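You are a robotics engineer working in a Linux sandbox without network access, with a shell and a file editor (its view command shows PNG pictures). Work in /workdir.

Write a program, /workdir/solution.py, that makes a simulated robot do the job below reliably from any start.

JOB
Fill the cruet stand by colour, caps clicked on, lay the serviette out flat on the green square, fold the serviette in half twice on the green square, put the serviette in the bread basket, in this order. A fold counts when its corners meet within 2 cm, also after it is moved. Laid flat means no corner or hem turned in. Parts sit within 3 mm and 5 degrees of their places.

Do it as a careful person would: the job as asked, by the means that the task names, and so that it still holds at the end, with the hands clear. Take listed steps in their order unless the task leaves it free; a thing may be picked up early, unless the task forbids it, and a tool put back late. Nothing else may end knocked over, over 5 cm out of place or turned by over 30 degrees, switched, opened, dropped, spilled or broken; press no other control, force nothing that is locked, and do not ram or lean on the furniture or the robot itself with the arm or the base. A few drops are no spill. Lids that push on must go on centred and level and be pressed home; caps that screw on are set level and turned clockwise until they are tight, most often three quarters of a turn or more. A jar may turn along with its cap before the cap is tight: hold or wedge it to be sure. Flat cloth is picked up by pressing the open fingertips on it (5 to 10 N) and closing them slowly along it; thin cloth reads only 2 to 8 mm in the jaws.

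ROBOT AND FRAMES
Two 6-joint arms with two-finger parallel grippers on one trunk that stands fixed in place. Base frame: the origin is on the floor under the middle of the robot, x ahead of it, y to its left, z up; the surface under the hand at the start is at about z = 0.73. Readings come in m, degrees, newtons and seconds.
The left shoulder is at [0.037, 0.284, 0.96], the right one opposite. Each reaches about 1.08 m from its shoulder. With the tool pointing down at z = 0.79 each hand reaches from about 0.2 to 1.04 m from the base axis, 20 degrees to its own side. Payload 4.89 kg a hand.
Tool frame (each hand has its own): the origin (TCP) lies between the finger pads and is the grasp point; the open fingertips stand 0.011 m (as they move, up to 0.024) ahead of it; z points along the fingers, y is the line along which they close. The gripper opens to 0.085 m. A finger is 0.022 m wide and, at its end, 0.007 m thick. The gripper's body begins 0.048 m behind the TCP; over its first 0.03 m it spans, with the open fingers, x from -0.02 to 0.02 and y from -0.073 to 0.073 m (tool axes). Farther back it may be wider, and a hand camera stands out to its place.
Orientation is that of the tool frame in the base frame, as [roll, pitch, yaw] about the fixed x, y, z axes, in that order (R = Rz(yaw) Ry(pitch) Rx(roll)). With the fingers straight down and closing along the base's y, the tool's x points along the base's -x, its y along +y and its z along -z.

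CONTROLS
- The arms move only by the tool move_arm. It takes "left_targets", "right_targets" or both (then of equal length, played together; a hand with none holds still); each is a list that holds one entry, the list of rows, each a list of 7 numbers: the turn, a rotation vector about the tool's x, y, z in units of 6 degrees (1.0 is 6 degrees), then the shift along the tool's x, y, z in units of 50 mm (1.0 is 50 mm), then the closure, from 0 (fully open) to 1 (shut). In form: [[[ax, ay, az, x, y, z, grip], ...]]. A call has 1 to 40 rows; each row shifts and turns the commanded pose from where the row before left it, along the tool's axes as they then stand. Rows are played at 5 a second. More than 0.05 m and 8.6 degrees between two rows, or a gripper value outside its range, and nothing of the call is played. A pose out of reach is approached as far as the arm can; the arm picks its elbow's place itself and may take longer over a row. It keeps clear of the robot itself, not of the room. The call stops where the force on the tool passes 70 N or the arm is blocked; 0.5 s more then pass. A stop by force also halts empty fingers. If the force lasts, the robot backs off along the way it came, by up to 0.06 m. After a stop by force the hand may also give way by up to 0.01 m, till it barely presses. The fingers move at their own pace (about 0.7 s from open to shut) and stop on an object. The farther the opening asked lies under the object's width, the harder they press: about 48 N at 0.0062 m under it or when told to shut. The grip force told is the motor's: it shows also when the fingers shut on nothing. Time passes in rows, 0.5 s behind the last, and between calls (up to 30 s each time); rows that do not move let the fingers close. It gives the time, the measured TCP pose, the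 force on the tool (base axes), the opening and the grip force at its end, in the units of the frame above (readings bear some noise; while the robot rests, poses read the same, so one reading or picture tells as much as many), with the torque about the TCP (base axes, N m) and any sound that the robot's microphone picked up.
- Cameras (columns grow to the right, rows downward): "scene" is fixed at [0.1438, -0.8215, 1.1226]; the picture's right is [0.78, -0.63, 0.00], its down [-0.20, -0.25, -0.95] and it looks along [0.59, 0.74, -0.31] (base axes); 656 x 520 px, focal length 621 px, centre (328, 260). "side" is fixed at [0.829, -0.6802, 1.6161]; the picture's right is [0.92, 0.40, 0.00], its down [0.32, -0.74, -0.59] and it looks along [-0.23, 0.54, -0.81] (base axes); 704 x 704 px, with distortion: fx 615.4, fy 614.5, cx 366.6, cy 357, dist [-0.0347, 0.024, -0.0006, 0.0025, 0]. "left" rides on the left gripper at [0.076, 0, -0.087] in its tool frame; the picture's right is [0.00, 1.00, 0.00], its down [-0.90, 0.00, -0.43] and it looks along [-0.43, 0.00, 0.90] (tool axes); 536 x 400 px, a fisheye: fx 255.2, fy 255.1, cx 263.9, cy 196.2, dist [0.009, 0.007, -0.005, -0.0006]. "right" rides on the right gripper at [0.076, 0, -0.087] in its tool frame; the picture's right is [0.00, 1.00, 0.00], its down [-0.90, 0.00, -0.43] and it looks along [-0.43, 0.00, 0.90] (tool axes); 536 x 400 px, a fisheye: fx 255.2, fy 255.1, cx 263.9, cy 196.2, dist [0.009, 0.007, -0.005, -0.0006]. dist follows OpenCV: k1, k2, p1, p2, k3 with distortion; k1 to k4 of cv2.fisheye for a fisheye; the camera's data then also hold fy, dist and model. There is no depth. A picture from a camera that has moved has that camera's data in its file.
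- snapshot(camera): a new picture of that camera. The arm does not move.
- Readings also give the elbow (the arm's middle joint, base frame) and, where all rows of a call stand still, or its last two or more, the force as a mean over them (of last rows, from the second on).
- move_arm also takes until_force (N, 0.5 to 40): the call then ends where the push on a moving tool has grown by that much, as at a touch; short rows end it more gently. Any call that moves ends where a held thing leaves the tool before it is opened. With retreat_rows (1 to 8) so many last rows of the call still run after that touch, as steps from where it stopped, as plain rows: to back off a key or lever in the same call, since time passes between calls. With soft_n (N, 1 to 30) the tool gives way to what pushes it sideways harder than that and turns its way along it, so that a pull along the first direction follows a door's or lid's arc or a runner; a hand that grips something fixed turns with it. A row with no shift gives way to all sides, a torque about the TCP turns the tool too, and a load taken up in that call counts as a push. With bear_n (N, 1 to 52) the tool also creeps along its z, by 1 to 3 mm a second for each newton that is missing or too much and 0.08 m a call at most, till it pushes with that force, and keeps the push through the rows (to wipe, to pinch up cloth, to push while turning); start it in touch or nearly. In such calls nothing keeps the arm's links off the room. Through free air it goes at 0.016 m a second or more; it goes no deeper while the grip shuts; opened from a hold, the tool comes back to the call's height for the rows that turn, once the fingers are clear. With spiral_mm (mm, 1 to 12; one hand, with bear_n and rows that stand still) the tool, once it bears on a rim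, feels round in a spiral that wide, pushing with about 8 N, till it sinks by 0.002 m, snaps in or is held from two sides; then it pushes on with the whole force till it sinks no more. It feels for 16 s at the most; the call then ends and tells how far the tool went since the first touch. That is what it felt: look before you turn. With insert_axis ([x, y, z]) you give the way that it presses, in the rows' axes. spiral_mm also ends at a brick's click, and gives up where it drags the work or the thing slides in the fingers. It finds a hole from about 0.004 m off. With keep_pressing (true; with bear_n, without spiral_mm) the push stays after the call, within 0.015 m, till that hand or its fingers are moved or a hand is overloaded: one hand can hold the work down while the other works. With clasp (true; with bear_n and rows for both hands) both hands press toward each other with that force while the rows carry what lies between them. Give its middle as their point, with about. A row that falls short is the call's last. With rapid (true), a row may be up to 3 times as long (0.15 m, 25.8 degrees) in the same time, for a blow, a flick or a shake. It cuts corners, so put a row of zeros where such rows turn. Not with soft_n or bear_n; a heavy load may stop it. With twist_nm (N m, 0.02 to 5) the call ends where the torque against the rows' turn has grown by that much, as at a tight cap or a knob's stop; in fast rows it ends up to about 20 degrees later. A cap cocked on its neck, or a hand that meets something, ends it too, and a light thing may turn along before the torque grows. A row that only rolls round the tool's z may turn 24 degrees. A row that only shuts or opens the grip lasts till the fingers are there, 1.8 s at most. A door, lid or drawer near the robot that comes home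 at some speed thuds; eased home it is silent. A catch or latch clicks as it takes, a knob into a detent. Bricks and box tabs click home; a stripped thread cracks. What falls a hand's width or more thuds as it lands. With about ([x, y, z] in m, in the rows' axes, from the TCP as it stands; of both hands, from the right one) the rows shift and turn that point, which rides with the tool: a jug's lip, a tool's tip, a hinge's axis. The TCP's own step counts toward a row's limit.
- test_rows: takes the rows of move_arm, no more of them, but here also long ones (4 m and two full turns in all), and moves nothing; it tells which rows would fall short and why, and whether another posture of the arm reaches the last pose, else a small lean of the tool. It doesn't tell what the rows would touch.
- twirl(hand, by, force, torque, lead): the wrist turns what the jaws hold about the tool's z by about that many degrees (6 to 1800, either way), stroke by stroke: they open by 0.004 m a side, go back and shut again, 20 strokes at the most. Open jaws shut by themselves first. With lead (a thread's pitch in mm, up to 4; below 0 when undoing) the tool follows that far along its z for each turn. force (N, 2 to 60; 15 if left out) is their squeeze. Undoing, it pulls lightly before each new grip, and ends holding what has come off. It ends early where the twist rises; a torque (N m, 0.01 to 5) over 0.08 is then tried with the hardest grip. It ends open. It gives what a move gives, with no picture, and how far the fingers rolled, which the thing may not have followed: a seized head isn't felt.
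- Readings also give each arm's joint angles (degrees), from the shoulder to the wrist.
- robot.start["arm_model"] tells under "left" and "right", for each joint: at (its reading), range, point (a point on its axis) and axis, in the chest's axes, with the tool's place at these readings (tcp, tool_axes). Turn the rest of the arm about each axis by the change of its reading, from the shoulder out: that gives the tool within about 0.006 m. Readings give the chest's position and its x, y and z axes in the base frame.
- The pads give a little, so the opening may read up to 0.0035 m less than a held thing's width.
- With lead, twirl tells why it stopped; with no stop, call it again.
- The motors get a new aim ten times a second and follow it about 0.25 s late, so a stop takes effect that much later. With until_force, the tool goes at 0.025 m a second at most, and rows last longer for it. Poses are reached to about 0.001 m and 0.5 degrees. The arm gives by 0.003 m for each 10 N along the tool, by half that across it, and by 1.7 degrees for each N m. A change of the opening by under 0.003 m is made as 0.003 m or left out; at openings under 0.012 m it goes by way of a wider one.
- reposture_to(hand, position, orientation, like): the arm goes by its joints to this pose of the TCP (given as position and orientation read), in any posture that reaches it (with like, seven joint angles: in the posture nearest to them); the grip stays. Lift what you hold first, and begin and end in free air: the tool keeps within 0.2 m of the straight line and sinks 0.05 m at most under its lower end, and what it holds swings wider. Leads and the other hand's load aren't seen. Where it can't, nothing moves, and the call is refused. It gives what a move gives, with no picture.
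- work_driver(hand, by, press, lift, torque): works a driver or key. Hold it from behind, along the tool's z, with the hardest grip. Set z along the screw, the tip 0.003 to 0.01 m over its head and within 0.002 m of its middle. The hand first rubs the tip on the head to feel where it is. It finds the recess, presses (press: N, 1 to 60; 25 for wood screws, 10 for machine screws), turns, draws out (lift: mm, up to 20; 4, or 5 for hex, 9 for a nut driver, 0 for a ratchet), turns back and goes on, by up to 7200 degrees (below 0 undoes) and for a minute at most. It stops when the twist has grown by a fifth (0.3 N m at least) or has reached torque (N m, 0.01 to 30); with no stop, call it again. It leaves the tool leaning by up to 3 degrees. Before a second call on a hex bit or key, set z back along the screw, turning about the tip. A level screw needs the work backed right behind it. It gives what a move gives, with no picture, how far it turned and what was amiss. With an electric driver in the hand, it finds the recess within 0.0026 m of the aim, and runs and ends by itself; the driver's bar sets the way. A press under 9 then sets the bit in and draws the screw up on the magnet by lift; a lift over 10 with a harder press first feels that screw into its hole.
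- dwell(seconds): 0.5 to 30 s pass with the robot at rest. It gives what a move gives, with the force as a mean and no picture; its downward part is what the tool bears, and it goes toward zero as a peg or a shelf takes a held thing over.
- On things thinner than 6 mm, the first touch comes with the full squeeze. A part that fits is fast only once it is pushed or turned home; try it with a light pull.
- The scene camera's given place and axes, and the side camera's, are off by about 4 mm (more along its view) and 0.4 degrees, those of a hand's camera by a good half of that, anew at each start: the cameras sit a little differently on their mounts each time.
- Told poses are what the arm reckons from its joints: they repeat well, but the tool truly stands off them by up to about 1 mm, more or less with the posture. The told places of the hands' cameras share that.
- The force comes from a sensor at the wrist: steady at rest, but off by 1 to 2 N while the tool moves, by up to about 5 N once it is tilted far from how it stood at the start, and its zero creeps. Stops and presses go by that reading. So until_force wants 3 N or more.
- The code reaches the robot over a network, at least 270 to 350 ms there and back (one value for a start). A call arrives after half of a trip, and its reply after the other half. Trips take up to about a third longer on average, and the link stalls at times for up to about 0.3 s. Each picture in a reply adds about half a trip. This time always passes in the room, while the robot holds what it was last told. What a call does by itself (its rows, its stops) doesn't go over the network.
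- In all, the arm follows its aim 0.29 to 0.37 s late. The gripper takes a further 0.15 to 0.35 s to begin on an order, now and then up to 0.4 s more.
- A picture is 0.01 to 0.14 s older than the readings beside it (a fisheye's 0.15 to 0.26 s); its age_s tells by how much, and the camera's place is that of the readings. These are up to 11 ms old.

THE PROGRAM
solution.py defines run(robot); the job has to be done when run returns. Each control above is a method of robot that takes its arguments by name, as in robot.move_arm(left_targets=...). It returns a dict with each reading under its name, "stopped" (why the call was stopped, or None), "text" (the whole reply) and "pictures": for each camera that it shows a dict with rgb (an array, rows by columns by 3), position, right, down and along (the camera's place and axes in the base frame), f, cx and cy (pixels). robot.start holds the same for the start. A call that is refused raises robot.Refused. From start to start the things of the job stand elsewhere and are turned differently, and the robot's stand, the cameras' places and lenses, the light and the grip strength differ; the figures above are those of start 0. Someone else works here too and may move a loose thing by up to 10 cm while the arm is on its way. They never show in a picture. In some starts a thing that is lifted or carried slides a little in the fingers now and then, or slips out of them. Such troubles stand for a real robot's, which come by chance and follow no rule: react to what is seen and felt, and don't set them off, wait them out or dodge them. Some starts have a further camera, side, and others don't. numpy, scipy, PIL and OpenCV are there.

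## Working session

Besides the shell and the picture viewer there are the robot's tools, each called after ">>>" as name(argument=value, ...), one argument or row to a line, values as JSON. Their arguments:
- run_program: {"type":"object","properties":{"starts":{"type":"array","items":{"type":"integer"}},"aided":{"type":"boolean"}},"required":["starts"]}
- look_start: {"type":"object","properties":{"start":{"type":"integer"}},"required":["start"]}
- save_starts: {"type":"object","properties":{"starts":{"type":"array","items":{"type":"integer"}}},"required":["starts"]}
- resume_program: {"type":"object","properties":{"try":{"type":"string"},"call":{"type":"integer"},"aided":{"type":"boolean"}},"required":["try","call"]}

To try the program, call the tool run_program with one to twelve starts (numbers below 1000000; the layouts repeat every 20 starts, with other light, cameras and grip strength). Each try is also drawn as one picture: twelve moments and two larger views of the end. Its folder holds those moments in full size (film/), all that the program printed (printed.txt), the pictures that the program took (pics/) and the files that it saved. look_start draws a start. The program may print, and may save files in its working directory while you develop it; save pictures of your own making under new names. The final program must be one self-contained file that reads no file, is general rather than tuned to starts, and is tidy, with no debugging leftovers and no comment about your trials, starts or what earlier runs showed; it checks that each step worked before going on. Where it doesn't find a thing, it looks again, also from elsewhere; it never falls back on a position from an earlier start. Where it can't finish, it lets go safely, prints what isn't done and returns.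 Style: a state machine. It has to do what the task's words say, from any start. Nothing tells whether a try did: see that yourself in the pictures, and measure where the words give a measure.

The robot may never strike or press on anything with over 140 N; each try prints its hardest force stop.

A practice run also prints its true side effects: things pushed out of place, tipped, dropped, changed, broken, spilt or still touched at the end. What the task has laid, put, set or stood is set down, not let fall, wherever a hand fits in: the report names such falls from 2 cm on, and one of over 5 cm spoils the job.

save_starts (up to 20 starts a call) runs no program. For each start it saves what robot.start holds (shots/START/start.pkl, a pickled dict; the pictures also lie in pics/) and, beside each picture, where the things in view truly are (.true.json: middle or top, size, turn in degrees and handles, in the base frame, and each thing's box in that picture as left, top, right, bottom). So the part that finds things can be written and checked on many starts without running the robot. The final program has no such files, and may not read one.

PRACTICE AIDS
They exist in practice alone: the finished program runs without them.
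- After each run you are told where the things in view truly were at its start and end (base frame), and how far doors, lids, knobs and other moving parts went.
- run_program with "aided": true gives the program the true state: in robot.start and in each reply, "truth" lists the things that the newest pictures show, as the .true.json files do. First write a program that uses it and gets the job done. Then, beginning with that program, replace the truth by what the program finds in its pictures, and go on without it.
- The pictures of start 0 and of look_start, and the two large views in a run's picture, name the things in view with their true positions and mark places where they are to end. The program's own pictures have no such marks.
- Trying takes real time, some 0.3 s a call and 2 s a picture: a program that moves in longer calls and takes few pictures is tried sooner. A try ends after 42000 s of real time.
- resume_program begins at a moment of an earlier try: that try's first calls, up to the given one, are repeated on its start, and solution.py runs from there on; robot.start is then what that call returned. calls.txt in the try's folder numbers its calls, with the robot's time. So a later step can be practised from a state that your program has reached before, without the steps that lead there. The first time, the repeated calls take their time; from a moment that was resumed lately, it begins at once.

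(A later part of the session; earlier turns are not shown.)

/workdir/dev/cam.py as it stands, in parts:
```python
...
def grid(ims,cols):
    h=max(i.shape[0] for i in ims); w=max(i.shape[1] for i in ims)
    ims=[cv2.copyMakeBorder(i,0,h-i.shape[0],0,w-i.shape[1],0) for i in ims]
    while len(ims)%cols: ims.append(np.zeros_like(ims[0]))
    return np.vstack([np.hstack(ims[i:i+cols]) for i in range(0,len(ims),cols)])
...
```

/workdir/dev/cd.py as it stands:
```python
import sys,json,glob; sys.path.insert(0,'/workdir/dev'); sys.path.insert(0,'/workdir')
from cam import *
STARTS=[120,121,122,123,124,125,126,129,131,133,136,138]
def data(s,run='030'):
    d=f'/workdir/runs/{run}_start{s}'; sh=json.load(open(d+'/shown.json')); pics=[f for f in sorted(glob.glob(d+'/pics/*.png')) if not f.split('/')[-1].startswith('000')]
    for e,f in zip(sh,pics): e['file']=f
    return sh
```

```bash
cd /workdir; cat dev/p7_cloth.py
```

```text
# ---------------------------------------------------------------- handling cloth

PINCH = 0.04                # the opening from which a corner or hem is pinched up
ONE_LAYER = 0.0014          # the jaws read at least this much on a pinched-up layer
LOOK_HEIGHT = 0.44
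CLOSE_HEIGHT = 0.36


class Slipped(Exception):
    """A thing isn't in the fingers as it should be."""


@dataclass(frozen=True)
class Scoop:
    """A hand that leans along way, one finger above the other, with the lower fingertip over a spot."""
    spot: np.ndarray
    way: float
    roll: float = 0.0
    lean: float = 52.0

    def pose(self, height, opening=0.0, back=0.0):
        pose = Pose(np.zeros(3), self.way + 90 + self.roll, tuple(self.lean * heading(self.way)), opening)
        axes = pose.axes
        lower = pose.ahead * axes[:, 2] - opening / 2 * np.sign(axes[2, 1]) * axes[:, 1]
        return pose.shifted(at(self.spot - back * heading(self.way), TABLE + height) - lower)

    def entry(self, opening):
        """From beside the cloth, below the table's top, to right under it."""
        low = -0.01 - 0.4 * opening
        return [self.pose(low, opening, 0.04), self.pose(low, opening), self.pose(-0.004, opening)]


class Fingers:
    """What one or both hands do to cloth that lies on the table."""

    def __init__(self, arms):
        self.arms = arms

    def pose(self, hand, xy, height, yaw, lean=(0, 0), opening=0.0, level=False):
        """Fingertips at a height over xy; level keeps both of them equally high when the arm must lean to reach."""
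        pose = Pose(np.zeros(3), yaw, tuple(lean), opening).tip_at(at(xy, TABLE + height))
        way = heading(yaw) * np.sign(heading(yaw) @ (xy - self.arms.base[hand][:2])) if level else None
        return self.arms.within_reach(hand, pose, way)

    def track(self, hand, spots, yaws, lean=(0, 0)):
        """Poses of the shut fingertips on the table, all with the lean that the farthest of them needs."""
        lean = max((self.pose(hand, xy, 0, 0, lean).lean for xy in spots), key=lambda needed: gap(needed, lean))
        return [self.pose(hand, xy, 0, yaw, lean) for xy, yaw in zip(spots, np.broadcast_to(yaws, len(spots)))]

    def can_follow(self, tracks):
        return self.arms.can_go({h: self.arms.over(h, track[0]) + track[1:] for h, track in tracks.items()})

    def approach(self, poses):
        """Brings the fingertips to just over the table at these poses; false if something is in their way."""
        arms = self.arms
        if len(poses) == 1:
            arms.park(other(*poses))
        arms.move({h: arms.over(h, pose.raised(0.03)) for h, pose in poses.items()})
        if (any(np.linalg.norm(arms.measured(h).p - pose.raised(0.03).p) > 0.02 for h, pose in poses.items())
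                or arms.move({h: [pose.raised(0.012), pose.raised(0.004)] for h, pose in poses.items()})):
            arms.rise(poses, 0.05)
            return False
        return True

    def press(self, hands, force):
        for _ in range(3):
            self.arms.move({h: self.arms.aim[h] for h in hands}, rows=4, bear_n=force)
            if all(self.arms.force(h)[2] > 0.4 * force for h in hands):
                break

    def slide(self, tracks, step=0.012):
        """Presses the fingertips on the cloth and slides it along the table."""
        arms = self.arms
        if self.approach({h: track[0] for h, track in tracks.items()}):
            self.press(tracks, 6)
            legs = {h: [pose.raised(arms.aim[h].p[2] - track[0].p[2]) for pose in track[1:]] for h, track in tracks.items()}
            arms.move(legs, step, bear_n=6)
            arms.rise(tracks, 0.04, 0.02)

    def holds(self, hand):
        return self.arms.aim[hand].opening < 0.001 and 0.0005 < self.arms.width(hand) < 0.02

    def pinch(self, hand, pose, force=9, drift=(0, 0)):
        """Presses the open fingertips on the cloth and shuts them along it, rocking a little, while the hand drifts."""
        arms = self.arms
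        self.press([hand], force)
        aim = arms.aim[hand]
        steps = [replace(aim.spread(pose.opening * (1 - k / 10)).shifted(at(drift, 0) * k / 10), yaw=aim.yaw + k % 2)
                 for k in range(1, 11)]
        arms.move({hand: steps + steps[-1:]})
        if not self.holds(hand) or arms.width(hand) < ONE_LAYER:
            raise Slipped

    def unpinch(self, shifts):
        """Opens the fingers while they press on the table, which draws the pinched fold flat again."""
        arms = self.arms
        self.press(shifts, 4)
        steps = {h: [replace(arms.aim[h].spread(0.054 * k / 8).shifted(at(shift, 0) * k / 8), yaw=arms.aim[h].yaw + k % 2)
                     for k in (1, 2, 3, 4, 5, 6, 7, 8, 8)] for h, shift in shifts.items()}
        arms.move(steps)
        arms.rise(shifts, 0.04, 0.015)

    def carry(self, legs, step):
        """A move along waypoints with the cloth in the fingers."""
        self.arms.move(legs, step)
        if not all(self.holds(h) and np.linalg.norm(self.arms.measured(h).p - leg[-1].p) < 0.06 for h, leg in legs.items()):
            raise Slipped

    def scoop(self, scoops, opening):
        """Brings a finger up under cloth that stands out over the table's edge, and shuts the other down on it."""
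        arms, entries = self.arms, {h: scoop.entry(opening) for h, scoop in scoops.items()}
        if arms.move({h: arms.over(h, entry[0]) for h, entry in entries.items()}):
            arms.rise(scoops, 0.05)
            raise Slipped
        if not arms.move({h: entry[1:] for h, entry in entries.items()}, 0.012):
            arms.move({h: scoop.pose(0.0, 0.015, -0.002) for h, scoop in scoops.items()}, 0.004)
            arms.move({h: [scoop.pose(0.001, 0.0, -0.003)] * 2 for h, scoop in scoops.items()}, rows=2)
            if all(map(self.holds, scoops)):
                return
        self.unscoop(scoops, opening)
        raise Slipped

    def unscoop(self, scoops, opening):
        self.arms.move({h: scoop.entry(opening)[::-1] for h, scoop in scoops.items()}, 0.012)

    def release(self, scoops, height, rise):
        """Opens leaning fingers a little and draws them out from between the layers."""
        self.arms.move({h: scoop.pose(height, 0.015) for h, scoop in scoops.items()}, rows=3)
        self.arms.move({h: [scoop.pose(height + rise, 0.015, 0.03), scoop.pose(height + 0.05, 0.015, 0.04)]
                        for h, scoop in scoops.items()}, 0.012)


class Bench:
    """Knows where the green square, the table's near edge, the basket and the serviette are."""

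    def __init__(self, arms, eyes):
        self.arms, self.eyes, self.fingers = arms, eyes, Fingers(arms)
        self.green = self.basket = self.where = None
        self.edge = None        # the table's near edge, along the green square's first axis

    def find_green(self):
        for xy in ((0.62, 0.25), (0.75, 0.45), (0.55, 0.0), (0.8, 0.1)):
            for _ in range(3):
                plan = Plan(self.eyes.look("left", xy, LOOK_HEIGHT), xy, 0.45, TABLE, 0.002)
                patch = green_patch(plan)
                if patch.sum() * plan.cell ** 2 < 0.02:
                    break
                square = Square.around(plan.xy[patch])
                if abs(square.size[0] - square.size[1]) < 0.015 and square.size.min() > SIDE + 0.03:
                    return self.measure_green(plan.view, square)
                xy = square.centre + 0.5 * (square.centre - xy)
        raise Stuck("the green square is not to be seen")

    def measure_green(self, first, square):
        views = [first] + [self.eyes.look("left", square.centre, height, yaw)
                           for height, yaw in ((LOOK_HEIGHT, 90), (0.33, 0), (LOOK_HEIGHT, -90))]
        sightings = [(view, green_edges(view, square), None) for view in views]
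        shape = lambda x: Square(x[:2], np.degrees(x[2]), (x[3], x[3]))
        misfit = lambda x, view, pixels, _: shape(x).outside(view.points(pixels, TABLE))
        self.green = shape(self.eyes.calibrate("left", [s for s in sightings if len(s[1]) > 8], misfit,
                                               [*square.centre, np.radians(square.turn), square.size.mean()]))
        self.edge = -wood_before(View(views[1].picture, self.eyes.mount["left"]), self.green)

    def feel_edge(self):
        """Touches the table's near edge with the side of the shut fingers."""
        arms, green = self.arms, self.green
        start, end = (self.fingers.pose("right", green.point(self.edge + run, -0.05), -0.008, green.turn) for run in (-0.035, 0.01))
        arms.park("left")
        if not arms.move({"right": arms.over("right", start)}) and arms.move({"right": end}, 0.004, until_force=4):
            self.edge = green.local(arms.measured("right").tip[:2])[0] + 0.011
        arms.move({"right": [start, start.raised(0.05)]})

    def find_basket(self):
        places = [self.green.point(*place) for place in ((0.15, -0.65), (0.05, -0.4), (0, -0.8), (0.3, -0.55))]
        for xy in places if self.basket is None else [self.basket.centre] + places:
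            for _ in range(3):
                basket = basket_in(self.eyes.look("right", xy, CLOSE_HEIGHT), xy)
                if basket is None:
                    break
                if gap(basket.centre, xy) < 0.04:
                    self.basket = basket
                    return
                xy = basket.centre
        raise Stuck("the basket is not to be seen")

    def hand_for(self, xy):
        return "left" if self.green.local(xy)[1] > -0.42 else "right"

    def look(self, height):
        """Finds the cloth, first where it was last, and takes it in from above."""
        places = [self.green.point(*place) for place in ((0, -0.3), (0, 0), (0.1, -0.6), (0, 0.3), (0.25, -0.2))]
        for xy in places if self.where is None else [self.where] + places:
            for _ in range(4):
                plan = Plan(self.eyes.look(self.hand_for(xy), xy, height), xy, 0.32)
                cloth = Cloth(plan, self.on_table(plan.xy, 0.006))
                if not cloth.found:
                    break
                self.where = (cloth.points.min(0) + cloth.points.max(0)) / 2
                if cloth.whole and gap(self.where, xy) < 0.07:
                    return cloth
                xy, height = self.where, height + (0 if cloth.whole else 0.04)
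        raise Stuck("the serviette is not to be seen")

    def look_again(self, cloth):
        """Adds a picture from farther left, which shows whether the corners lie on the table."""
        second = self.eyes.look("left", self.where + [0, 0.14], LOOK_HEIGHT)
        return Cloth(cloth.plan, cloth.table, Plan(second, self.where, 0.32))

    def on_table(self, points, margin):
        """Whether points lie so far clear of the table's near edge."""
        return self.green.local(points)[..., 0] > self.edge + margin

    def overhangs(self, cloth):
        return not self.on_table(cloth.outline, 0.009).all()

    def on_green(self, cloth):
        return self.green.outside(cloth.outline).max() < 0.0

    def in_basket(self, cloth):
        return self.basket is not None and self.basket.outside(cloth.outline).max() < 0.005


# ---------------------------------------------------------------- spreading the serviette

CORNER_GRIP = 0.036         # from a corner's tip to where it is pinched
CORNER_PRESS = 0.024        # and to where a fingertip slides it


def lay_path(end, trail, length):
    """Places and heights along which a hanging length of cloth is swept onto the table and drawn out to the end."""
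    return [(end + run * trail, height) for run, height in
            ((length + 0.055, length + 0.012), (length - 0.015, length - 0.03), (0.012, 0.025), (0, 0.003))]


def yaws_for(turn):
    """The first and last yaw of a hand that turns by so much and ends with its fingers closing along x."""
    last = 90 if turn > 0 else -90
    return last - turn, last


class Lay:
    """The way of two hands that hold one hem; the cloth is to end beyond them (1) or between them and the robot (-1)."""

    def __init__(self, fingers, green, centre, beyond, yaws):
        self.fingers, self.green, self.centre, self.yaws = fingers, green, centre, yaws
        self.trail = beyond * green.axes[0]
        self.path = lay_path(centre - self.trail * (SIDE / 2 - 0.035), self.trail, SIDE - 0.025)

    def pair(self, xy, height, apart):
        aside, crowd = self.green.axes[1], np.clip((0.21 - apart) * 200, 0, 22)
        return {h: self.fingers.pose(h, xy + SIGN[h] * aside * apart / 2, height, self.green.turn + self.yaws[h],
                                     -SIGN[h] * crowd * aside, level=height < 0.03) for h in HANDS}

    def top(self, apart):
        return self.pair(self.path[1][0], SIDE + 0.06, apart)

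    def lift(self, grips):
        top = self.top(min(gap(grips["left"].tip, grips["right"].tip) - 0.005, 0.205))
        return {h: [grips[h].raised(0.02), self.fingers.arms.within_reach(h, grips[h].raised(0.26)), top[h]] for h in HANDS}

    def down(self, apart):
        stages = [self.pair(xy, height, apart) for xy, height in self.path]
        return {h: [stage[h] for stage in stages] for h in HANDS}


class Spreader:
    """Works a crumpled cloth flat on the green square, a step at a time."""

    def __init__(self, bench):
        self.bench, self.arms, self.fingers = bench, bench.arms, bench.fingers
        self.steps = []
        self.best = 0.0         # the largest area so far
        self.stale = 0          # the steps since it last grew
        self.chance = np.random.default_rng(0)

    def streak(self, step):
        """How many times in a row this step was the last one taken."""
        return len(list(itertools.takewhile(step.__eq__, reversed(self.steps))))

    def step(self, cloth):
        self.best, self.stale = (cloth.area, 0) if cloth.area > self.best + 0.003 else (self.best, self.stale + 1)
        try:
            self.choose(cloth)
        except Slipped:
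            self.set_down()

    def start_afresh(self):
        self.best, self.stale = 0.0, 0

    def choose(self, cloth):
        bench = self.bench
        if cloth.open and self.streak("square up") < 3 and self.square_up(cloth):
            return
        ear = cloth.dog_ear() if self.streak("lift") else None
        if ear and self.steps.count("peel") < 2 + 2 * self.steps.count("shake out"):
            return self.peel(*ear)
        if self.stale > 9 or bench.hand_for(bench.where) == "right":
            return self.shake_out(cloth)
        if min(self.streak("lift"), self.stale) < 2:
            if cloth.corners and not cloth.open:
                cloth = bench.look_again(cloth)
            plan = self.plan_lift(cloth.hems())
            if not plan and self.stale:
                plan = self.plan_lift(cloth.part_hems(0.19 if self.stale < 3 else 0.14))
            if plan:
                return self.lift_and_lay(*plan)
        return self.tease(cloth)

    def square_up(self, cloth):
        """Slides two corners of an open cloth to their places, so that the rest is drawn flat behind them."""
< truncated lines 311-410 >
...6 - gap(corners["left"].tip, corners["right"].tip)) * 170, 0, 24)
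            grips, drifts, yaws = {}, {}, {}
            for hand, corner in corners.items():
                spot, yaw = corner.tip + inset * corner.inward, -SIGN[hand] * (90 - 45 * beyond)
                start = yaw + turn + wrap(bearing(corner.inward) - yaw - turn)
                azimuth = bearing(spot - arms.base[hand][:2])
                flip = 0 if abs(start - azimuth) < 145 else -180 * np.sign(start - azimuth)
                grips[hand] = self.fingers.pose(hand, spot, 0, start + flip, crowd * corner.inward, PINCH, True)
                drifts[hand] = -SIGN[hand] * beyond * across(corner.inward) * PINCH / 2
                yaws[hand] = yaw + flip
            for aside in (0, -0.07, -0.14, -0.21):
                lay = Lay(self.fingers, bench.green, bench.green.point(0.02 * beyond, aside), beyond, yaws)
                lift, down = lay.lift(grips), lay.down(SIDE - 0.04)
                legs = {h: arms.over(h, grips[h])[1:] + lift[h] + down[h] for h in HANDS}
                if all(arms.reaches(h, pose) for h in HANDS for pose in legs[h]) and arms.can_go(legs):
                    return grips, drifts, lay
        return None

    def lift_and_lay(self, grips, drifts, lay):
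        """Lifts the cloth by two corners, draws their hem taut and lays it down with the rest trailing out behind."""
        self.steps.append("lift")
        arms, fingers = self.arms, self.fingers
        if not fingers.approach(grips):
            return
        for hand in HANDS:
            fingers.pinch(hand, grips[hand], drift=drifts[hand])
        fingers.carry(lay.lift({h: arms.aim[h] for h in HANDS}), 0.035)
        arms.move(lay.top(SIDE - 0.02), 0.005, until_force=3)
        if not all(map(fingers.holds, HANDS)):
            raise Slipped
        fingers.carry(lay.down(gap(arms.measured("left").tip, arms.measured("right").tip) - 0.005), 0.03)
        fingers.unpinch({h: 0.025 * unit(SIGN[h] * lay.green.axes[1] - lay.trail) for h in HANDS})
        self.bench.where = lay.centre

    def set_down(self):
        """After a slip, lays down whatever the hands still hold and takes them clear."""
        self.steps.append("slip")
        arms, fingers = self.arms, self.fingers
        shut = [h for h in HANDS if arms.aim[h].opening < 0.001]
        low = [h for h in shut if arms.measured(h).tip[2] < TABLE + 0.02 and np.linalg.norm(arms.aim[h].lean) < 45]
        keepers = [h for h in shut if h not in low and fingers.holds(h)][:1]
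        if low:
            fingers.unpinch({h: (0, 0) for h in low})
        for hand in HANDS:
            if hand not in keepers:
                arms.move({hand: arms.aim[hand].spread(PINCH).raised(0.03)})
                if keepers:
                    arms.park(hand)
        for hand in keepers:
            try:
                self.sweep(hand, float(np.clip(arms.aim[hand].yaw, -90, 90)))
            except Slipped:
                arms.move({hand: arms.aim[hand].spread(PINCH)})


# ---------------------------------------------------------------- folding the serviette

OVERHANG = 0.023            # so far the cloth stands out over the table's edge to be taken by its faces
CLEARANCE = 0.016           # from the table's edge to the middle of a fingertip that passes it
BITE = 0.021                # how far in from the cloth's side the fingertips take it
FOLD_OPENING, CARRY_OPENING = 0.06, 0.075
SLANTS = ((12, 12, 15), (12, 20, 15), (12, 12, 7), (6, 20, 15))     # left and right hand at the edge, right hand at the end


class Turnover:
    """The way of a hand that takes a near corner at the table's edge and turns it over onto the far one."""

    def __init__(self, bench, hand, near, far, layers, slants):
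        side, green = SIGN[hand], bench.green
        beyond, high = {1: (-0.004, 0.06), 2: (0.003, 0.072)}[layers]
        start = np.array([bench.edge - CLEARANCE, near[1] - side * BITE])
        end = far + (start - near) * [-1, 1] + [beyond, -side * 0.003]
        first, last = (slants[0], 15) if hand == "left" else slants[1:]

        def scoop(share):
            turned = np.clip((share - 0.05) / 0.85, 0, 1)
            way = green.turn - side * (90 - first + turned * (first + last))
            return Scoop(green.point(*(start + share * (end - start))), way, side * 180 * turned, 52 - 2 * turned)

        run, self.low = end[0] - start[0], 0.012
        self.first, self.last = scoop(0), scoop(1)
        self.arc = [self.first.pose(self.low, back=-0.003)] + [scoop(share).pose(height) for share, height in (
            (0.05, 0.028), (high / run, high), (0.5, high), (1 - 0.8 * (high - self.low) / run, high), (1, self.low))]


class Folder:
    """Folds the flat cloth from the table's edge and carries it to the basket; places are in the green square's axes."""

    def __init__(self, bench):
        self.bench, self.arms, self.fingers = bench, bench.arms, bench.fingers
        self.lanes = {}
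        self.loose = 0.0        # the bearing from the folded cloth's middle to its loose hems or corners
        self.size = SIDE / 2    # the side of the cloth when folded twice

    def ends(self, cloth):
        """The near and far corners; those that hang over the edge are reckoned from the far ones."""
        green = self.bench.green
        near, far = ({h: green.local(pair[h]) for h in HANDS} for pair in cloth.ends(green.turn))
        if self.bench.overhangs(cloth):
            near = {h: far[h] + SIDE * unit(near[h] - far[h]) for h in HANDS}
        return near, far

    def plan_fold(self, near, far, layers):
        for slants in SLANTS:
            turns = {h: Turnover(self.bench, h, near[h], far[h], layers, slants) for h in HANDS}
            if self.fingers.can_follow({h: turn.first.entry(FOLD_OPENING) + turn.arc for h, turn in turns.items()}):
                return turns
        return None

    def lane(self, layers):
        """Where across the green square both arms can best fold a cloth of so many layers."""
        if layers not in self.lanes:
            green, half = self.bench.green, SIDE / 2 / layers
            room = green.size[1] / 2 - half - 0.008
            lanes = np.linspace(-room, room, 7 * layers)
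            ideal = lambda lane: [{h: np.array([self.bench.edge - OVERHANG + run, lane + SIGN[h] * half]) for h in HANDS}
                                  for run in (0, SIDE)]
            good = [lane for lane in lanes if self.plan_fold(*ideal(lane), layers)]
            if not good:
                raise Stuck("the arms can't reach round the table's edge")
            self.lanes[layers] = np.mean(good)
        return self.lanes[layers]

    def slide_end(self, pair, outward, along, aside, inset):
        """Presses the cloth just inside a pair of corners and draws that end out to a place."""
        green, line = self.bench.green, pair["left"] - pair["right"]
        half = np.linalg.norm(line) / 2 - 0.02
        crowd = np.clip((0.2 - 2 * half) * 200, 0, 20)
        tracks = {}
        for h in HANDS:
            start = pair[h] + outward * inset * across(unit(line)) - SIGN[h] * 0.02 * unit(line)
            spots = [green.point(*start), green.point(along - outward * inset, aside + SIGN[h] * half)]
            tracks[h] = self.fingers.track(h, spots, green.turn, -SIGN[h] * crowd * green.axes[1])
        self.fingers.slide(tracks)
        self.bench.where = green.point(along - outward * SIDE / 2, aside)

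    def to_edge(self, cloth, layers):
        self.slide_end(self.ends(cloth)[0], -1, self.bench.edge - OVERHANG, self.lane(layers), 0.04)

    def draw_back(self, cloth):
        far = self.ends(cloth)[1]
        self.slide_end(far, 1, SIDE / 2 - 0.01, (far["left"][1] + far["right"][1]) / 2, 0.025)

    def hangs_well(self, cloth, layers):
        """Whether the cloth lies square to the table's edge and stands out over it as it should."""
        near, far = self.ends(cloth)
        return (cloth.roughness() < 0.014 and all(abs(gap(*pair.values()) - SIDE / layers) < 0.014 for pair in (near, far))
                and all(abs(self.bench.edge - near[h][0] - OVERHANG) < 0.009 and abs(near[h][1] - far[h][1]) < 0.02 for h in HANDS))

    def fold(self, cloth, layers):
        """Takes both near corners by their faces and lays them on the far ones."""
        arms, fingers = self.arms, self.fingers
        near, far = self.ends(cloth)
        turns = self.plan_fold(near, far, layers)
        if not turns:
            raise Slipped
        firsts, arcs = {h: turn.first for h, turn in turns.items()}, {h: turn.arc for h, turn in turns.items()}
        fingers.scoop(firsts, FOLD_OPENING)
        try:
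            fingers.carry({h: arc[:2] for h, arc in arcs.items()}, 0.015)
            fingers.carry({h: arc[2:] for h, arc in arcs.items()}, 0.022)
        except Slipped:
            gone = int(np.argmin([np.linalg.norm(pose.p - arms.aim["left"].p) for pose in arcs["left"]]))
            if gone < len(arcs["left"]) - 1:
                arms.move({h: arcs[h][:max(gone, 1)][::-1] + [firsts[h].pose(0.001)] for h in HANDS}, 0.022)
                fingers.unscoop(firsts, FOLD_OPENING)
                raise
        arms.move({h: arc[-1] for h, arc in arcs.items()}, 0.01)
        fingers.release({h: turn.last for h, turn in turns.items()}, turns["left"].low, 0.0)
        self.loose = 0.0 if layers == 1 else self.loose / 2
        self.bench.where = self.bench.green.point(*(far["left"] + far["right"]) / 2 - [SIDE / 4, 0])

    def askew(self, cloth):
        """The turn that would bring the halved cloth's loose hems to the right or, if they are near it, to the left."""
        box = cloth.box()
        self.loose = wrap(self.loose + wrap(box.turn + 90 * np.argmin(box.size) - self.bench.green.turn - self.loose, 180))
        turn = wrap(-90 - self.loose)
        return turn if abs(turn) < 120 else wrap(turn, 180)

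    def turn_half(self, cloth):
        """Turns the halved cloth end on to the robot, with a fingertip near each of the two corners that lead."""
        green, turn = self.bench.green, 0.85 * self.askew(cloth)
        box = cloth.box().facing(green.turn + self.loose)
        arm = (box.size / 2 - 0.022) * [-np.sign(turn), 1] @ box.axes
        arm = arm * np.sign(arm @ heading(green.turn + 90 - turn / 2))
        shares = np.linspace(0, 1, 8)
        offsets = np.array([(np.linalg.norm(arm) + 0.0015 * share) * heading(bearing(arm) + share * turn) for share in shares])
        for aside in self.lane(2) - np.arange(0, 0.16, 0.05):
            goal = green.point(-0.04, aside)
            middles = box.centre + np.outer(shares, goal - box.centre)
            tracks = {h: self.fingers.track(h, middles + SIGN[h] * offsets, -30 - 15 * SIGN[h] + (shares - 1) * turn) for h in HANDS}
            if self.fingers.can_follow(tracks):
                self.fingers.slide(tracks)
                self.loose, self.bench.where = self.loose + turn, goal
                return
        raise Stuck("the arms can't turn the folded serviette")

    def quarter(self, cloth):
        """The square of the cloth that is folded twice, described so that its loose corners are near right."""
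        green, box = self.bench.green, cloth.box()
        if self.bench.overhangs(cloth):
            box = box.facing(green.turn)
            box = Square(box.point((box.size[0] - self.size) / 2, 0), box.turn, (self.size, box.size[1]))
        box = box.facing(green.turn + self.loose + 135)
        self.loose = box.turn - green.turn - 135
        if not self.bench.overhangs(cloth):
            self.size = box.size[0]
        return box

    def keeps_shape(self, cloth):
        """Whether the cloth that was folded twice is still a square of its size."""
        return cloth.roughness() < 0.02 and np.abs(self.quarter(cloth).size - 0.152).max() < 0.018

    def corner_scoop(self, aside):
        green = self.bench.green
        return Scoop(green.point(self.bench.edge - CLEARANCE, aside + BITE), green.turn + 75, -180)

    def corners_to_edge(self, cloth):
        """Turns and slides the folded cloth under the open fingers, so that its loose corners stand out over the edge."""
        green, box = self.bench.green, self.quarter(cloth)
        turn = 1.08 * np.clip(wrap(green.turn - box.turn), -95, 95)
        asides = green.local(box.centre)[1] + np.array([0, -0.03, 0.03, -0.06, 0.06, -0.1, 0.1])
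        aside = next((a for a in asides if all(self.fingers.can_follow({"right": self.corner_scoop(a - SIDE / 4 + off).entry(CARRY_OPENING)})
                                               for off in (-0.015, 0.015))), asides[0])
        goal = green.point(self.bench.edge - OVERHANG + self.size / 2, aside)
        pose = lambda xy, yaw: self.fingers.pose("left", xy, 0, green.turn + yaw, opening=FULL_OPEN, level=True)
        self.fingers.slide({"left": [pose(box.centre, -turn / 2), pose((box.centre + goal) / 2, turn / 2), pose(goal, turn / 2)]})
        self.loose, self.bench.where = self.loose + turn, goal

    def loose_corner(self, cloth):
        """The loose corners' place if they stand out over the edge as they should, else None."""
        green, box = self.bench.green, self.quarter(cloth)
        corner = green.local(box.point(*-box.size / 2))
        return corner if abs(wrap(box.turn - green.turn)) < 10 and abs(self.bench.edge - corner[0] - OVERHANG - 0.002) < 0.009 else None

    def into_basket(self, corner):
        """Takes all four corners at once and draws the cloth over the basket's rim, so that it lands flat."""
        bench, arms, fingers, green = self.bench, self.arms, self.fingers, self.bench.green
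        grip = self.corner_scoop(corner[1])
        arms.park("left")
        fingers.scoop({"right": grip}, CARRY_OPENING)
        lifted = lambda by, height: Scoop(grip.spot + by @ green.axes, green.turn + 70, -180, 48).pose(height)
        lookout = fingers.pose("right", bench.basket.point(0.06, 0.28), 0.25, green.turn - 15)
        fingers.carry({"right": [grip.pose(0.03), lifted((0.04, 0.03), 0.15), lifted((0.08, 0), 0.24), lookout]}, 0.03)
        seen = basket_in(bench.eyes.take("right"), bench.basket.centre)
        if seen and gap(seen.centre, bench.basket.centre) > 0.015:
            bench.basket = seen
        basket, bench.where = bench.basket, bench.basket.centre
        scoops = [(Scoop(basket.point(along, aside), basket.turn + way, -180, 48), height) for along, aside, way, height in (
            (0.087, 0.179, 70, 0.23), (0.062, 0.135, 70, 0.17), (0.017, 0.057, 85, 0.11), (-0.02, -0.008, 97, 0.063),
            (-0.041, -0.043, 100, 0.039))]
        poses = [scoop.pose(height) for scoop, height in scoops]
        fingers.carry({"right": poses[:1]}, 0.03)
        if arms.move({"right": poses[1:]}, 0.013) and np.linalg.norm(arms.aim["right"].p - poses[-1].p) > 0.02:
            raise Slipped
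        fingers.release({"right": scoops[-1][0]}, scoops[-1][1], 0.012)
```

```bash
cd /workdir; cat dev/p3_cloth_vision.py; python3 -c "
import sys; sys.path.insert(0,'dev')
from cd import *
for e in data(120)[:14]: print(e['tag'],e['part'],e['file'])
print(data(120)[0]['truth'])"; nproc
```

```text
# ---------------------------------------------------------------- finding the serviette

SIDE = 0.294                # the serviette's side
CHECK = 0.039               # the pitch of its white lines
MARGINS = (0.023, 0.033)    # from a hem to the first white line, on opposite sides


@dataclass
class Corner:
    """A corner of the cloth's outline; ahead and behind lead along its hems, anticlockwise and clockwise."""
    tip: np.ndarray
    ahead: np.ndarray
    behind: np.ndarray
    blunt: float
    margins: tuple = (0.0, 0.0)
    match: float = 0.0
    height: float = 0.0

    @property
    def inward(self):
        return unit(self.ahead + self.behind)


class Cloth:
    """The serviette as seen from above: its patch, its outline and those of its own corners that lie free."""

    def __init__(self, plan, table, second=None):
        self.plan, self.table = plan, table
        yellow = (plan.blue < -0.3) & (plan.green > 0) & (plan.green < 0.27)
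        like = (plan.green - 0.2 * plan.blue > 0.085) & (plan.green < 0.34) & ((plan.blue < -0.12) | (plan.light > 0.05))
        self.mask = plan.best_patch(plan.tidy(like & table, 0.005, 0.005), yellow)
        self.area = self.mask.sum() * plan.cell ** 2
        self.found = (self.mask & yellow).sum() * plan.cell ** 2 > 0.002
        self.corners = []
        if not self.found:
            return
        self.points = plan.xy[self.mask]
        self.centre = self.points.mean(0)
        self.whole = plan.seen[ndimage.binary_dilation(self.mask, iterations=3)].all()
        self.outline = plan.outline(self.mask)
        self.wedges = list(self.find_wedges())
        for corner in self.wedges:
            self.read_pattern(corner)
            if second is not None:
                corner.height = self.height_at(corner, second)
        self.corners = [c for c in self.wedges if c.match > 0.7 and c.height < 0.008 and c.blunt < 0.0105]

    def find_wedges(self):
        """Places where two straight stretches of the outline meet at about a right angle."""
        edge, span = self.outline, np.arange(8, 41)
        index = np.arange(len(edge))[:, None]
        sides = []
        for sign in (1, -1):
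            stretch = edge[(index + sign * span) % len(edge)]
            middle = stretch.mean(1)
            way = np.einsum("k,ikj->ij", span - span.mean(), stretch)
            way /= np.linalg.norm(way, axis=1, keepdims=True)
            normal = np.stack([-way[:, 1], way[:, 0]], -1)
            sides.append((middle, way, np.einsum("ikj,ij->ik", stretch - middle[:, None], normal).std(1)))
        (a, ahead, rough_a), (b, behind, rough_b) = sides
        sine = ahead[:, 0] * behind[:, 1] - ahead[:, 1] * behind[:, 0]
        along = ((b - a)[:, 0] * behind[:, 1] - (b - a)[:, 1] * behind[:, 0]) / np.maximum(sine, 0.1)
        tips = a + along[:, None] * ahead
        blunt = np.linalg.norm(tips - edge, axis=1)
        cost = np.where(sine > 0.88, blunt + 3 * (rough_a + rough_b), 1.0)
        for i in np.flatnonzero((cost == ndimage.minimum_filter1d(cost, 41, mode="wrap")) & (cost < 0.016)):
            yield Corner(tips[i], ahead[i], behind[i], blunt[i])

    def read_pattern(self, corner):
        """Compares the corner's print with that of the cloth's own corners."""
        steps = np.arange(0.005, 0.048, 0.0015)
        from_ahead, from_behind = np.meshgrid(steps, steps, indexing="ij")
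        grid = corner.tip + from_behind[..., None] * corner.ahead + from_ahead[..., None] * corner.behind
        white = self.plan.sample(self.plan.blue, grid)
        white = unit((white - white.mean()).ravel())
        tried = [m + d for m in MARGINS for d in (-0.003, -0.0015, 0, 0.0015, 0.003)]
        for one, two in itertools.product(tried, tried):
            lines = np.exp(-((from_ahead - one) / 0.005) ** 2) + np.exp(-((from_behind - two) / 0.005) ** 2)
            match = white @ unit((lines - lines.mean()).ravel())
            if match > corner.match:
                corner.match, corner.margins = match, (one, two)

    def height_at(self, corner, second):
        """The corner's height over the table, from its shift between two views."""
        steps = np.arange(-0.004, 0.04, 0.0015)
        grid = corner.tip + steps[:, None, None] * corner.ahead + steps[None, :, None] * corner.behind
        eye = self.plan.view.eye
        if second.sample(second.seen, grid).min() < 0.5:
            return 0.0
        look = lambda plan, where: np.stack([plan.sample(t, where) for t in (plan.green, plan.blue)])
        here, heights = look(self.plan, grid), np.arange(-0.004, 0.035, 0.001)
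        unlike = [(look(second, grid + (eye - second.view.eye)[:2] * h / (eye[2] - TABLE - h)) - here).std((1, 2)).sum()
                  for h in heights]
        return float(heights[np.argmin(unlike)])

    @property
    def open(self):
        """Whether all four corners lie free and nearly as far apart as on the flat cloth."""
        tips = np.array([c.tip for c in self.corners]).reshape(-1, 2)
        sides = np.linalg.norm(tips - np.roll(tips, 1, 0), axis=1)
        return len(tips) == 4 and sides.min() > 0.88 * SIDE and self.area > 0.9 * SIDE ** 2

    def flat(self, within):
        """Whether it lies as a full square with no corner or hem turned in."""
        if not self.open:
            return False
        tips, ideal = self.squared()
        square = Square(ideal.mean(0), bearing(ideal[1] - ideal[0]), (SIDE, SIDE))
        return (self.area > 0.98 * SIDE ** 2 and np.linalg.norm(tips - ideal, axis=1).max() < within
                and square.outside(self.outline).min() > -within)

    def dog_ear(self):
        """On a cloth that is all but flat: a spot just behind a corner that is folded away, and the way out from it."""
        box = Square.around(self.outline)
        if self.area > 0.96 * SIDE ** 2 and np.abs(box.size - SIDE).max() < 0.025:
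            for out in (heading(box.turn + 45 + 90 * quarter) for quarter in range(4)):
                stump = self.outline[np.argmax(self.outline @ out)]
                if all(gap(corner.tip, stump) > 0.03 for corner in self.corners):
                    return self.points[(stump - self.points) @ out < 0.03].mean(0) - 0.02 * out, out
        return None

    def squared(self):
        """The four corners, and those of the true square that lies closest to them."""
        tips = np.array([c.tip for c in self.corners])
        middle = tips.mean(0)
        turn = bearing(sum(heading(bearing(tip - middle) - 90 * k) for k, tip in enumerate(tips)))
        return tips, np.array([middle + SIDE / np.sqrt(2) * heading(turn + 90 * k) for k in range(4)])

    def box(self):
        """The rectangle whose sides run along the outline."""
        shape = lambda x: Square(x[:2], np.degrees(x[2]), x[3:])
        around = Square.around(self.outline)
        guess = [*around.centre, np.radians(around.turn), *(around.size - 0.004)]
        return shape(least_squares(lambda x: shape(x).outside(self.outline), guess, loss="soft_l1", f_scale=0.002).x)

    def core(self, depth):
        """The places on the cloth that lie at least so far inside its outline."""
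        inside = ndimage.distance_transform_edt(self.mask) * self.plan.cell
        return self.plan.xy[inside >= min(depth, inside.max())]

    def ends(self, forward):
        """The corners of a rectangular outline as seen along a bearing: the near pair and the far pair, by hand."""
        box = self.box().facing(forward)
        local, pairs = box.local(self.outline), ({}, {})
        for (pair, end), hand in itertools.product(zip(pairs, (-1, 1)), HANDS):
            signs = np.array([end, SIGN[hand]])
            beside = np.abs(box.size / 2 - local * signs - 0.025) < 0.015
            extents = [(local * signs)[beside[:, 1 - k] & (local[:, k] * signs[k] > 0), k] for k in (0, 1)]
            pair[hand] = box.point(*signs * [np.median(e) if len(e) else box.size[k] / 2 for k, e in enumerate(extents)])
        return pairs

    def roughness(self):
        """How far the outline strays from its rectangle."""
        return np.abs(self.box().outside(self.outline)).max()

    def folded(self, layers):
        """Whether the outline is the clean rectangle of two or four layers whose edges meet."""
        box = self.box()
        off = box.outside(self.outline)
        narrow, long = sorted(box.size)
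        if layers == 2:
            return 0.138 < narrow < 0.155 and 0.285 < long < 0.308 and -0.009 < off.min() and off.max() < 0.007
        return 0.136 < narrow and long < 0.16 and -0.013 < off.min() and off.max() < 0.009

    def hems(self):
        """Pairs of free corners that belong to the same hem, in anticlockwise order."""
        for a, b in itertools.permutations(self.corners, 2):
            way = unit(b.tip - a.tip)
            aligned = min(a.ahead @ way, -b.behind @ way) > 0.78
            same_print = abs(a.margins[0] - b.margins[1]) < 0.0065
            if aligned and same_print and 0.10 < gap(a.tip, b.tip) < SIDE + 0.015:
                yield a, b

    def part_hems(self, shortest):
        """The same for a free corner and the place where one of its hems stops running straight."""
        for corner, sign in itertools.product(self.corners, (1, -1)):
            first = np.argmin(np.linalg.norm(self.outline - corner.tip, axis=1))
            run = self.outline[(first + sign * np.arange(10, 290)) % len(self.outline)] - corner.tip
            chords = [chord for k, chord in enumerate(run) if np.abs(run[:k + 1] @ across(unit(chord))).max() < 0.012
                      and unit(chord) @ (corner.ahead if sign > 0 else corner.behind) > 0.85]
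            if chords and np.linalg.norm(chords[-1]) > shortest:
                way = unit(chords[-1])
                hems = (sign * across(way), -way)[::sign]
                end = Corner(corner.tip + chords[-1], *hems, 0.0, match=np.linalg.norm(chords[-1]) / SIDE)
                if self.plan.sample(self.mask, end.tip + np.outer((0.025, 0.055), end.inward)).min() > 0.5:
                    yield (corner, end)[::sign]


over None /workdir/runs/030_start120/pics/004_right.png
stand None /workdir/runs/030_start120/pics/006_right.png
stand None /workdir/runs/030_start120/pics/009_right.png
stand None /workdir/runs/030_start120/pics/011_right.png
stand None /workdir/runs/030_start120/pics/014_right.png
above oil cruet /workdir/runs/030_start120/pics/016_right.png
pre oil cruet /workdir/runs/030_start120/pics/018_right.png
hover oil cruet /workdir/runs/030_start120/pics/024_right.png
rim oil cruet /workdir/runs/030_start120/pics/026_right.png
after oil cruet /workdir/runs/030_start120/pics/033_right.png
above vinegar cruet /workdir/runs/030_start120/pics/035_right.png
pre vinegar cruet /workdir/runs/030_start120/pics/037_right.png
hover vinegar cruet /workdir/runs/030_start120/pics/043_right.png
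rim vinegar cruet /workdir/runs/030_start120/pics/045_right.png
{'cruet stand': {'centre': [0.687, -0.315, 0.742], 'yaw': -85.0, 'tilt': 0, 'foot_top_z': [0.73, 0.754]}, 'oil cruet': {'centre': [0.572, -0.446, 0.78], 'yaw': 171.0, 'tilt': 0, 'foot_top_z': [0.73, 0.83]}, 'vinegar cruet': {'centre': [0.581, -0.212, 0.78], 'yaw': -50.0, 'tilt': 0, 'foot_top_z': [0.73, 0.83]}, 'salt cruet': {'centre': [0.6, -0.296, 0.757], 'yaw': -78.0, 'tilt': 0, 'foot_top_z': [0.73, 0.785]}, 'pepper cruet': {'centre': [0.602, -0.362, 0.757], 'yaw': -83.0, 'tilt': 0, 'foot_top_z': [0.73, 0.785]}, 'oil cap': {'centre': [0.52, -0.246, 0.739], 'yaw': -112.0, 'tilt': 0, 'foot_top_z': [0.73, 0.748]}, 'vinegar cap': {'centre': [0.54, -0.332, 0.739], 'yaw': -131.0, 'tilt': 0, 'foot_top_z': [0.73, 0.748]}, 'salt cap': {'centre': [0.514, -0.39, 0.739], 'yaw': 83.0, 'tilt': 0, 'foot_top_z': [0.73, 0.748]}, 'pepper cap': {'centre': [0.551, -0.1, 0.739], 'yaw': 47.0, 'tilt': 0, 'foot_top_z': [0.73, 0.748]}}
2
```

```bash
cd /workdir; sed -n 305,415p dev/p7_cloth.py; python3 -c "
import sys; sys.path.insert(0,'dev')
from cd import *
d=data(120)
cv2.imwrite('/tmp/a.png',grid([cv2.imread(e['file']) for e in d[:12]],3))
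"
```

```text
            if plan:
                return self.lift_and_lay(*plan)
        return self.tease(cloth)

    def square_up(self, cloth):
        """Slides two corners of an open cloth to their places, so that the rest is drawn flat behind them."""
        arms, green, options = self.arms, self.bench.green, []
        tips, ideal = cloth.squared()
        shift = green.centre - tips.mean(0)
        slack = np.array([(tip - place) @ c.inward for tip, place, c in zip(tips, ideal, cloth.corners)]).clip(0)
        for i in range(4):
            pair = [i, (i + 1) % 4]
            out = heading(green.facing(bearing(tips[pair].mean(0) - tips.mean(0))).turn)
            need, sideways = shift @ out, shift @ across(out)
            most = max(need, 0.025)
            middle = green.centre + out * np.clip(0.025 - need, 0, 0.028) - across(out) * (sideways - np.clip(sideways, -most, most))
            starts = [tips[k] + CORNER_PRESS * cloth.corners[k].inward for k in pair]
            ends = [middle + (SIDE / 2 + 0.002 - CORNER_PRESS / np.sqrt(2)) * (out + side * across(out)) for side in (-1, 1)]
            options.append((need + 2 * slack[pair].sum(), middle, starts, ends))
        for _, middle, starts, ends in sorted(options, key=lambda option: -option[0])[:2]:
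            order = np.argsort([-(start @ [0.5, 1]) for start in starts])
            tracks = {h: self.fingers.track(h, [starts[k], ends[k]], bearing(starts[k] - arms.base[h][:2]))
                      for h, k in zip(HANDS, order)}
            if self.bench.on_table(np.array(starts), 0.02).all() and self.fingers.can_follow(tracks):
                self.steps.append("square up")
                self.fingers.slide(tracks)
                self.bench.where = middle
                return True
        return False

    def tease(self, cloth):
        """Drags the cloth by a free corner, else by its rim, so that what lies tucked under it trails out."""
        self.steps.append("tease")
        bench, green, count, options = self.bench, self.bench.green, self.streak("tease"), []
        by_rim = count % 3 == 1 and cloth.area < 0.7 * SIDE ** 2
        core = cloth.core(0.014)
        nearest = cloth.outline[np.argmin(cloth.outline @ green.axes[0])]
        room = Square(green.point(0.02, -0.08), green.turn, (0.32, 0.48))
        for way in map(heading, range(0, 360, 15)):
            grips = [(c.tip + CORNER_PRESS * c.inward, -(c.ahead, c.behind)[k] @ way + 0.3 * ((count + k) % 2))
                     for c in cloth.corners if -c.inward @ way > 0.2 for k in (0, 1)]
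            if not grips or by_rim:
                grips = [(core[np.argmax(core @ way)], -2.0 if cloth.corners and not by_rim else 0.0)]
            for start, merit in grips:
                runs = [run for run in np.arange(0.04, 0.25, 0.01) if room.outside(start + run * way) < 0
                        and (way @ green.axes[0] >= 0 or bench.on_table(nearest + run * way, 0.04))]
                if runs and bench.on_table(start, 0.015):
                    end = start + max(runs) * way
                    options.append((merit + 5 * max(runs) - gap(end, room.centre) + 0.2 * self.chance.random(), start, end))
        if not options:
            raise Stuck("the serviette lies where it can't be dragged")
        _, start, end = max(options, key=lambda option: option[0])
        self.fingers.slide({"left": self.fingers.track("left", [start, end], wrap(bearing(end - start) + 90, 180))}, 0.02)
        bench.where = bench.where + 0.8 * (end - start)

    def peel(self, spot, out):
        """Draws a corner that is folded under out over the table's edge and back, which strips it open."""
        self.steps.append("peel")
        green = self.bench.green
        turn = wrap(green.turn + 180 - bearing(out))
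        shares = np.linspace(0, 1, 2 + int(abs(turn) / 25))
        pivot, radius = green.point(0.01, 0), 0.19
        arc = [pivot + radius * heading(bearing(out) + share * turn) for share in shares[1:]]
        first, last = yaws_for(turn)
        spots = [spot] + arc + [green.point(self.bench.edge + run, 0) for run in (0.01, 0.022, 0.034, 0.046, 0.062)]
        self.fingers.slide({"left": self.fingers.track("left", spots, list(first + shares * turn) + 5 * [last])}, 0.02)
        self.bench.where = green.centre

    def shake_out(self, cloth):
        """Lifts the cloth by one spot of its rim, so that its folds fall open."""
        self.steps.append("shake out")
        self.start_afresh()
        bench, box, core = self.bench, cloth.box(), cloth.core(0.02)
        hand, out = bench.hand_for(bench.where), box.axes[np.argmin(box.size)]
        out = out * np.sign(out.sum())
        spot, floor = box.centre + out * box.size.min() / 2 + across(out) * self.chance.uniform(-0.04, 0.04), 0.0
        if bench.basket is not None and bench.basket.outside(core).min() < -0.04:
            spot, floor = bench.basket.centre, 0.006
        spot = core[np.argmin(np.linalg.norm(core - spot, axis=1))]
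        first, last = yaws_for(wrap(90 - bearing(out)))
        grip = self.fingers.pose(hand, spot, floor, first, opening=PINCH, level=True)
        if self.fingers.approach({hand: grip}):
            self.fingers.pinch(hand, grip)
            self.sweep(hand, last)

    def sweep(self, hand, yaw):
        """Lays what hangs from one hand out along the table."""
        arms, fingers, green = self.arms, self.fingers, self.bench.green
        end, aim, aside = green.point(0.02, 0.1 if hand == "left" else -0.05), arms.aim[hand], green.axes[1]
        up = arms.within_reach(hand, aim.raised(max(TABLE + 0.34 - aim.tip[2], 0)))
        fingers.carry({hand: [up] + [fingers.pose(hand, xy, height, yaw) for xy, height in lay_path(end, -aside, 0.33)]}, 0.035)
        fingers.unpinch({hand: (0, 0)})
        self.bench.where = end - 0.17 * aside

    def plan_lift(self, hems):
        """The best way for both hands to take the ends of a hem and lay the cloth down again, or None."""
        arms, bench, plans = self.arms, self.bench, []
        inset = CORNER_GRIP + 0.006 * (self.steps.count("slip") % 3)
        for a, b in hems:
            for corners, beyond in (({"left": a, "right": b}, 1), ({"left": b, "right": a}, -1)):
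                turn = wrap(bearing(corners["left"].tip - corners["right"].tip) - 90)
                if -105 < turn < 75 and all(bench.on_table(c.tip + inset * c.inward, 0.03) for c in (a, b)):
                    merit = min(a.match, b.match) + 0.15 * beyond - abs(turn) / 500 - 20 * max(a.height, b.height)
                    plans.append((merit + 0.15 * self.stale * self.chance.random(), corners, beyond, turn))
        for _, corners, beyond, turn in sorted(plans, key=lambda plan: -plan[0]):
            crowd = np.clip((0.26 - gap(corners["left"].tip, corners["right"].tip)) * 170, 0, 24)
            grips, drifts, yaws = {}, {}, {}
            for hand, corner in corners.items():
                spot, yaw = corner.tip + inset * corner.inward, -SIGN[hand] * (90 - 45 * beyond)
                start = yaw + turn + wrap(bearing(corner.inward) - yaw - turn)
                azimuth = bearing(spot - arms.base[hand][:2])
```

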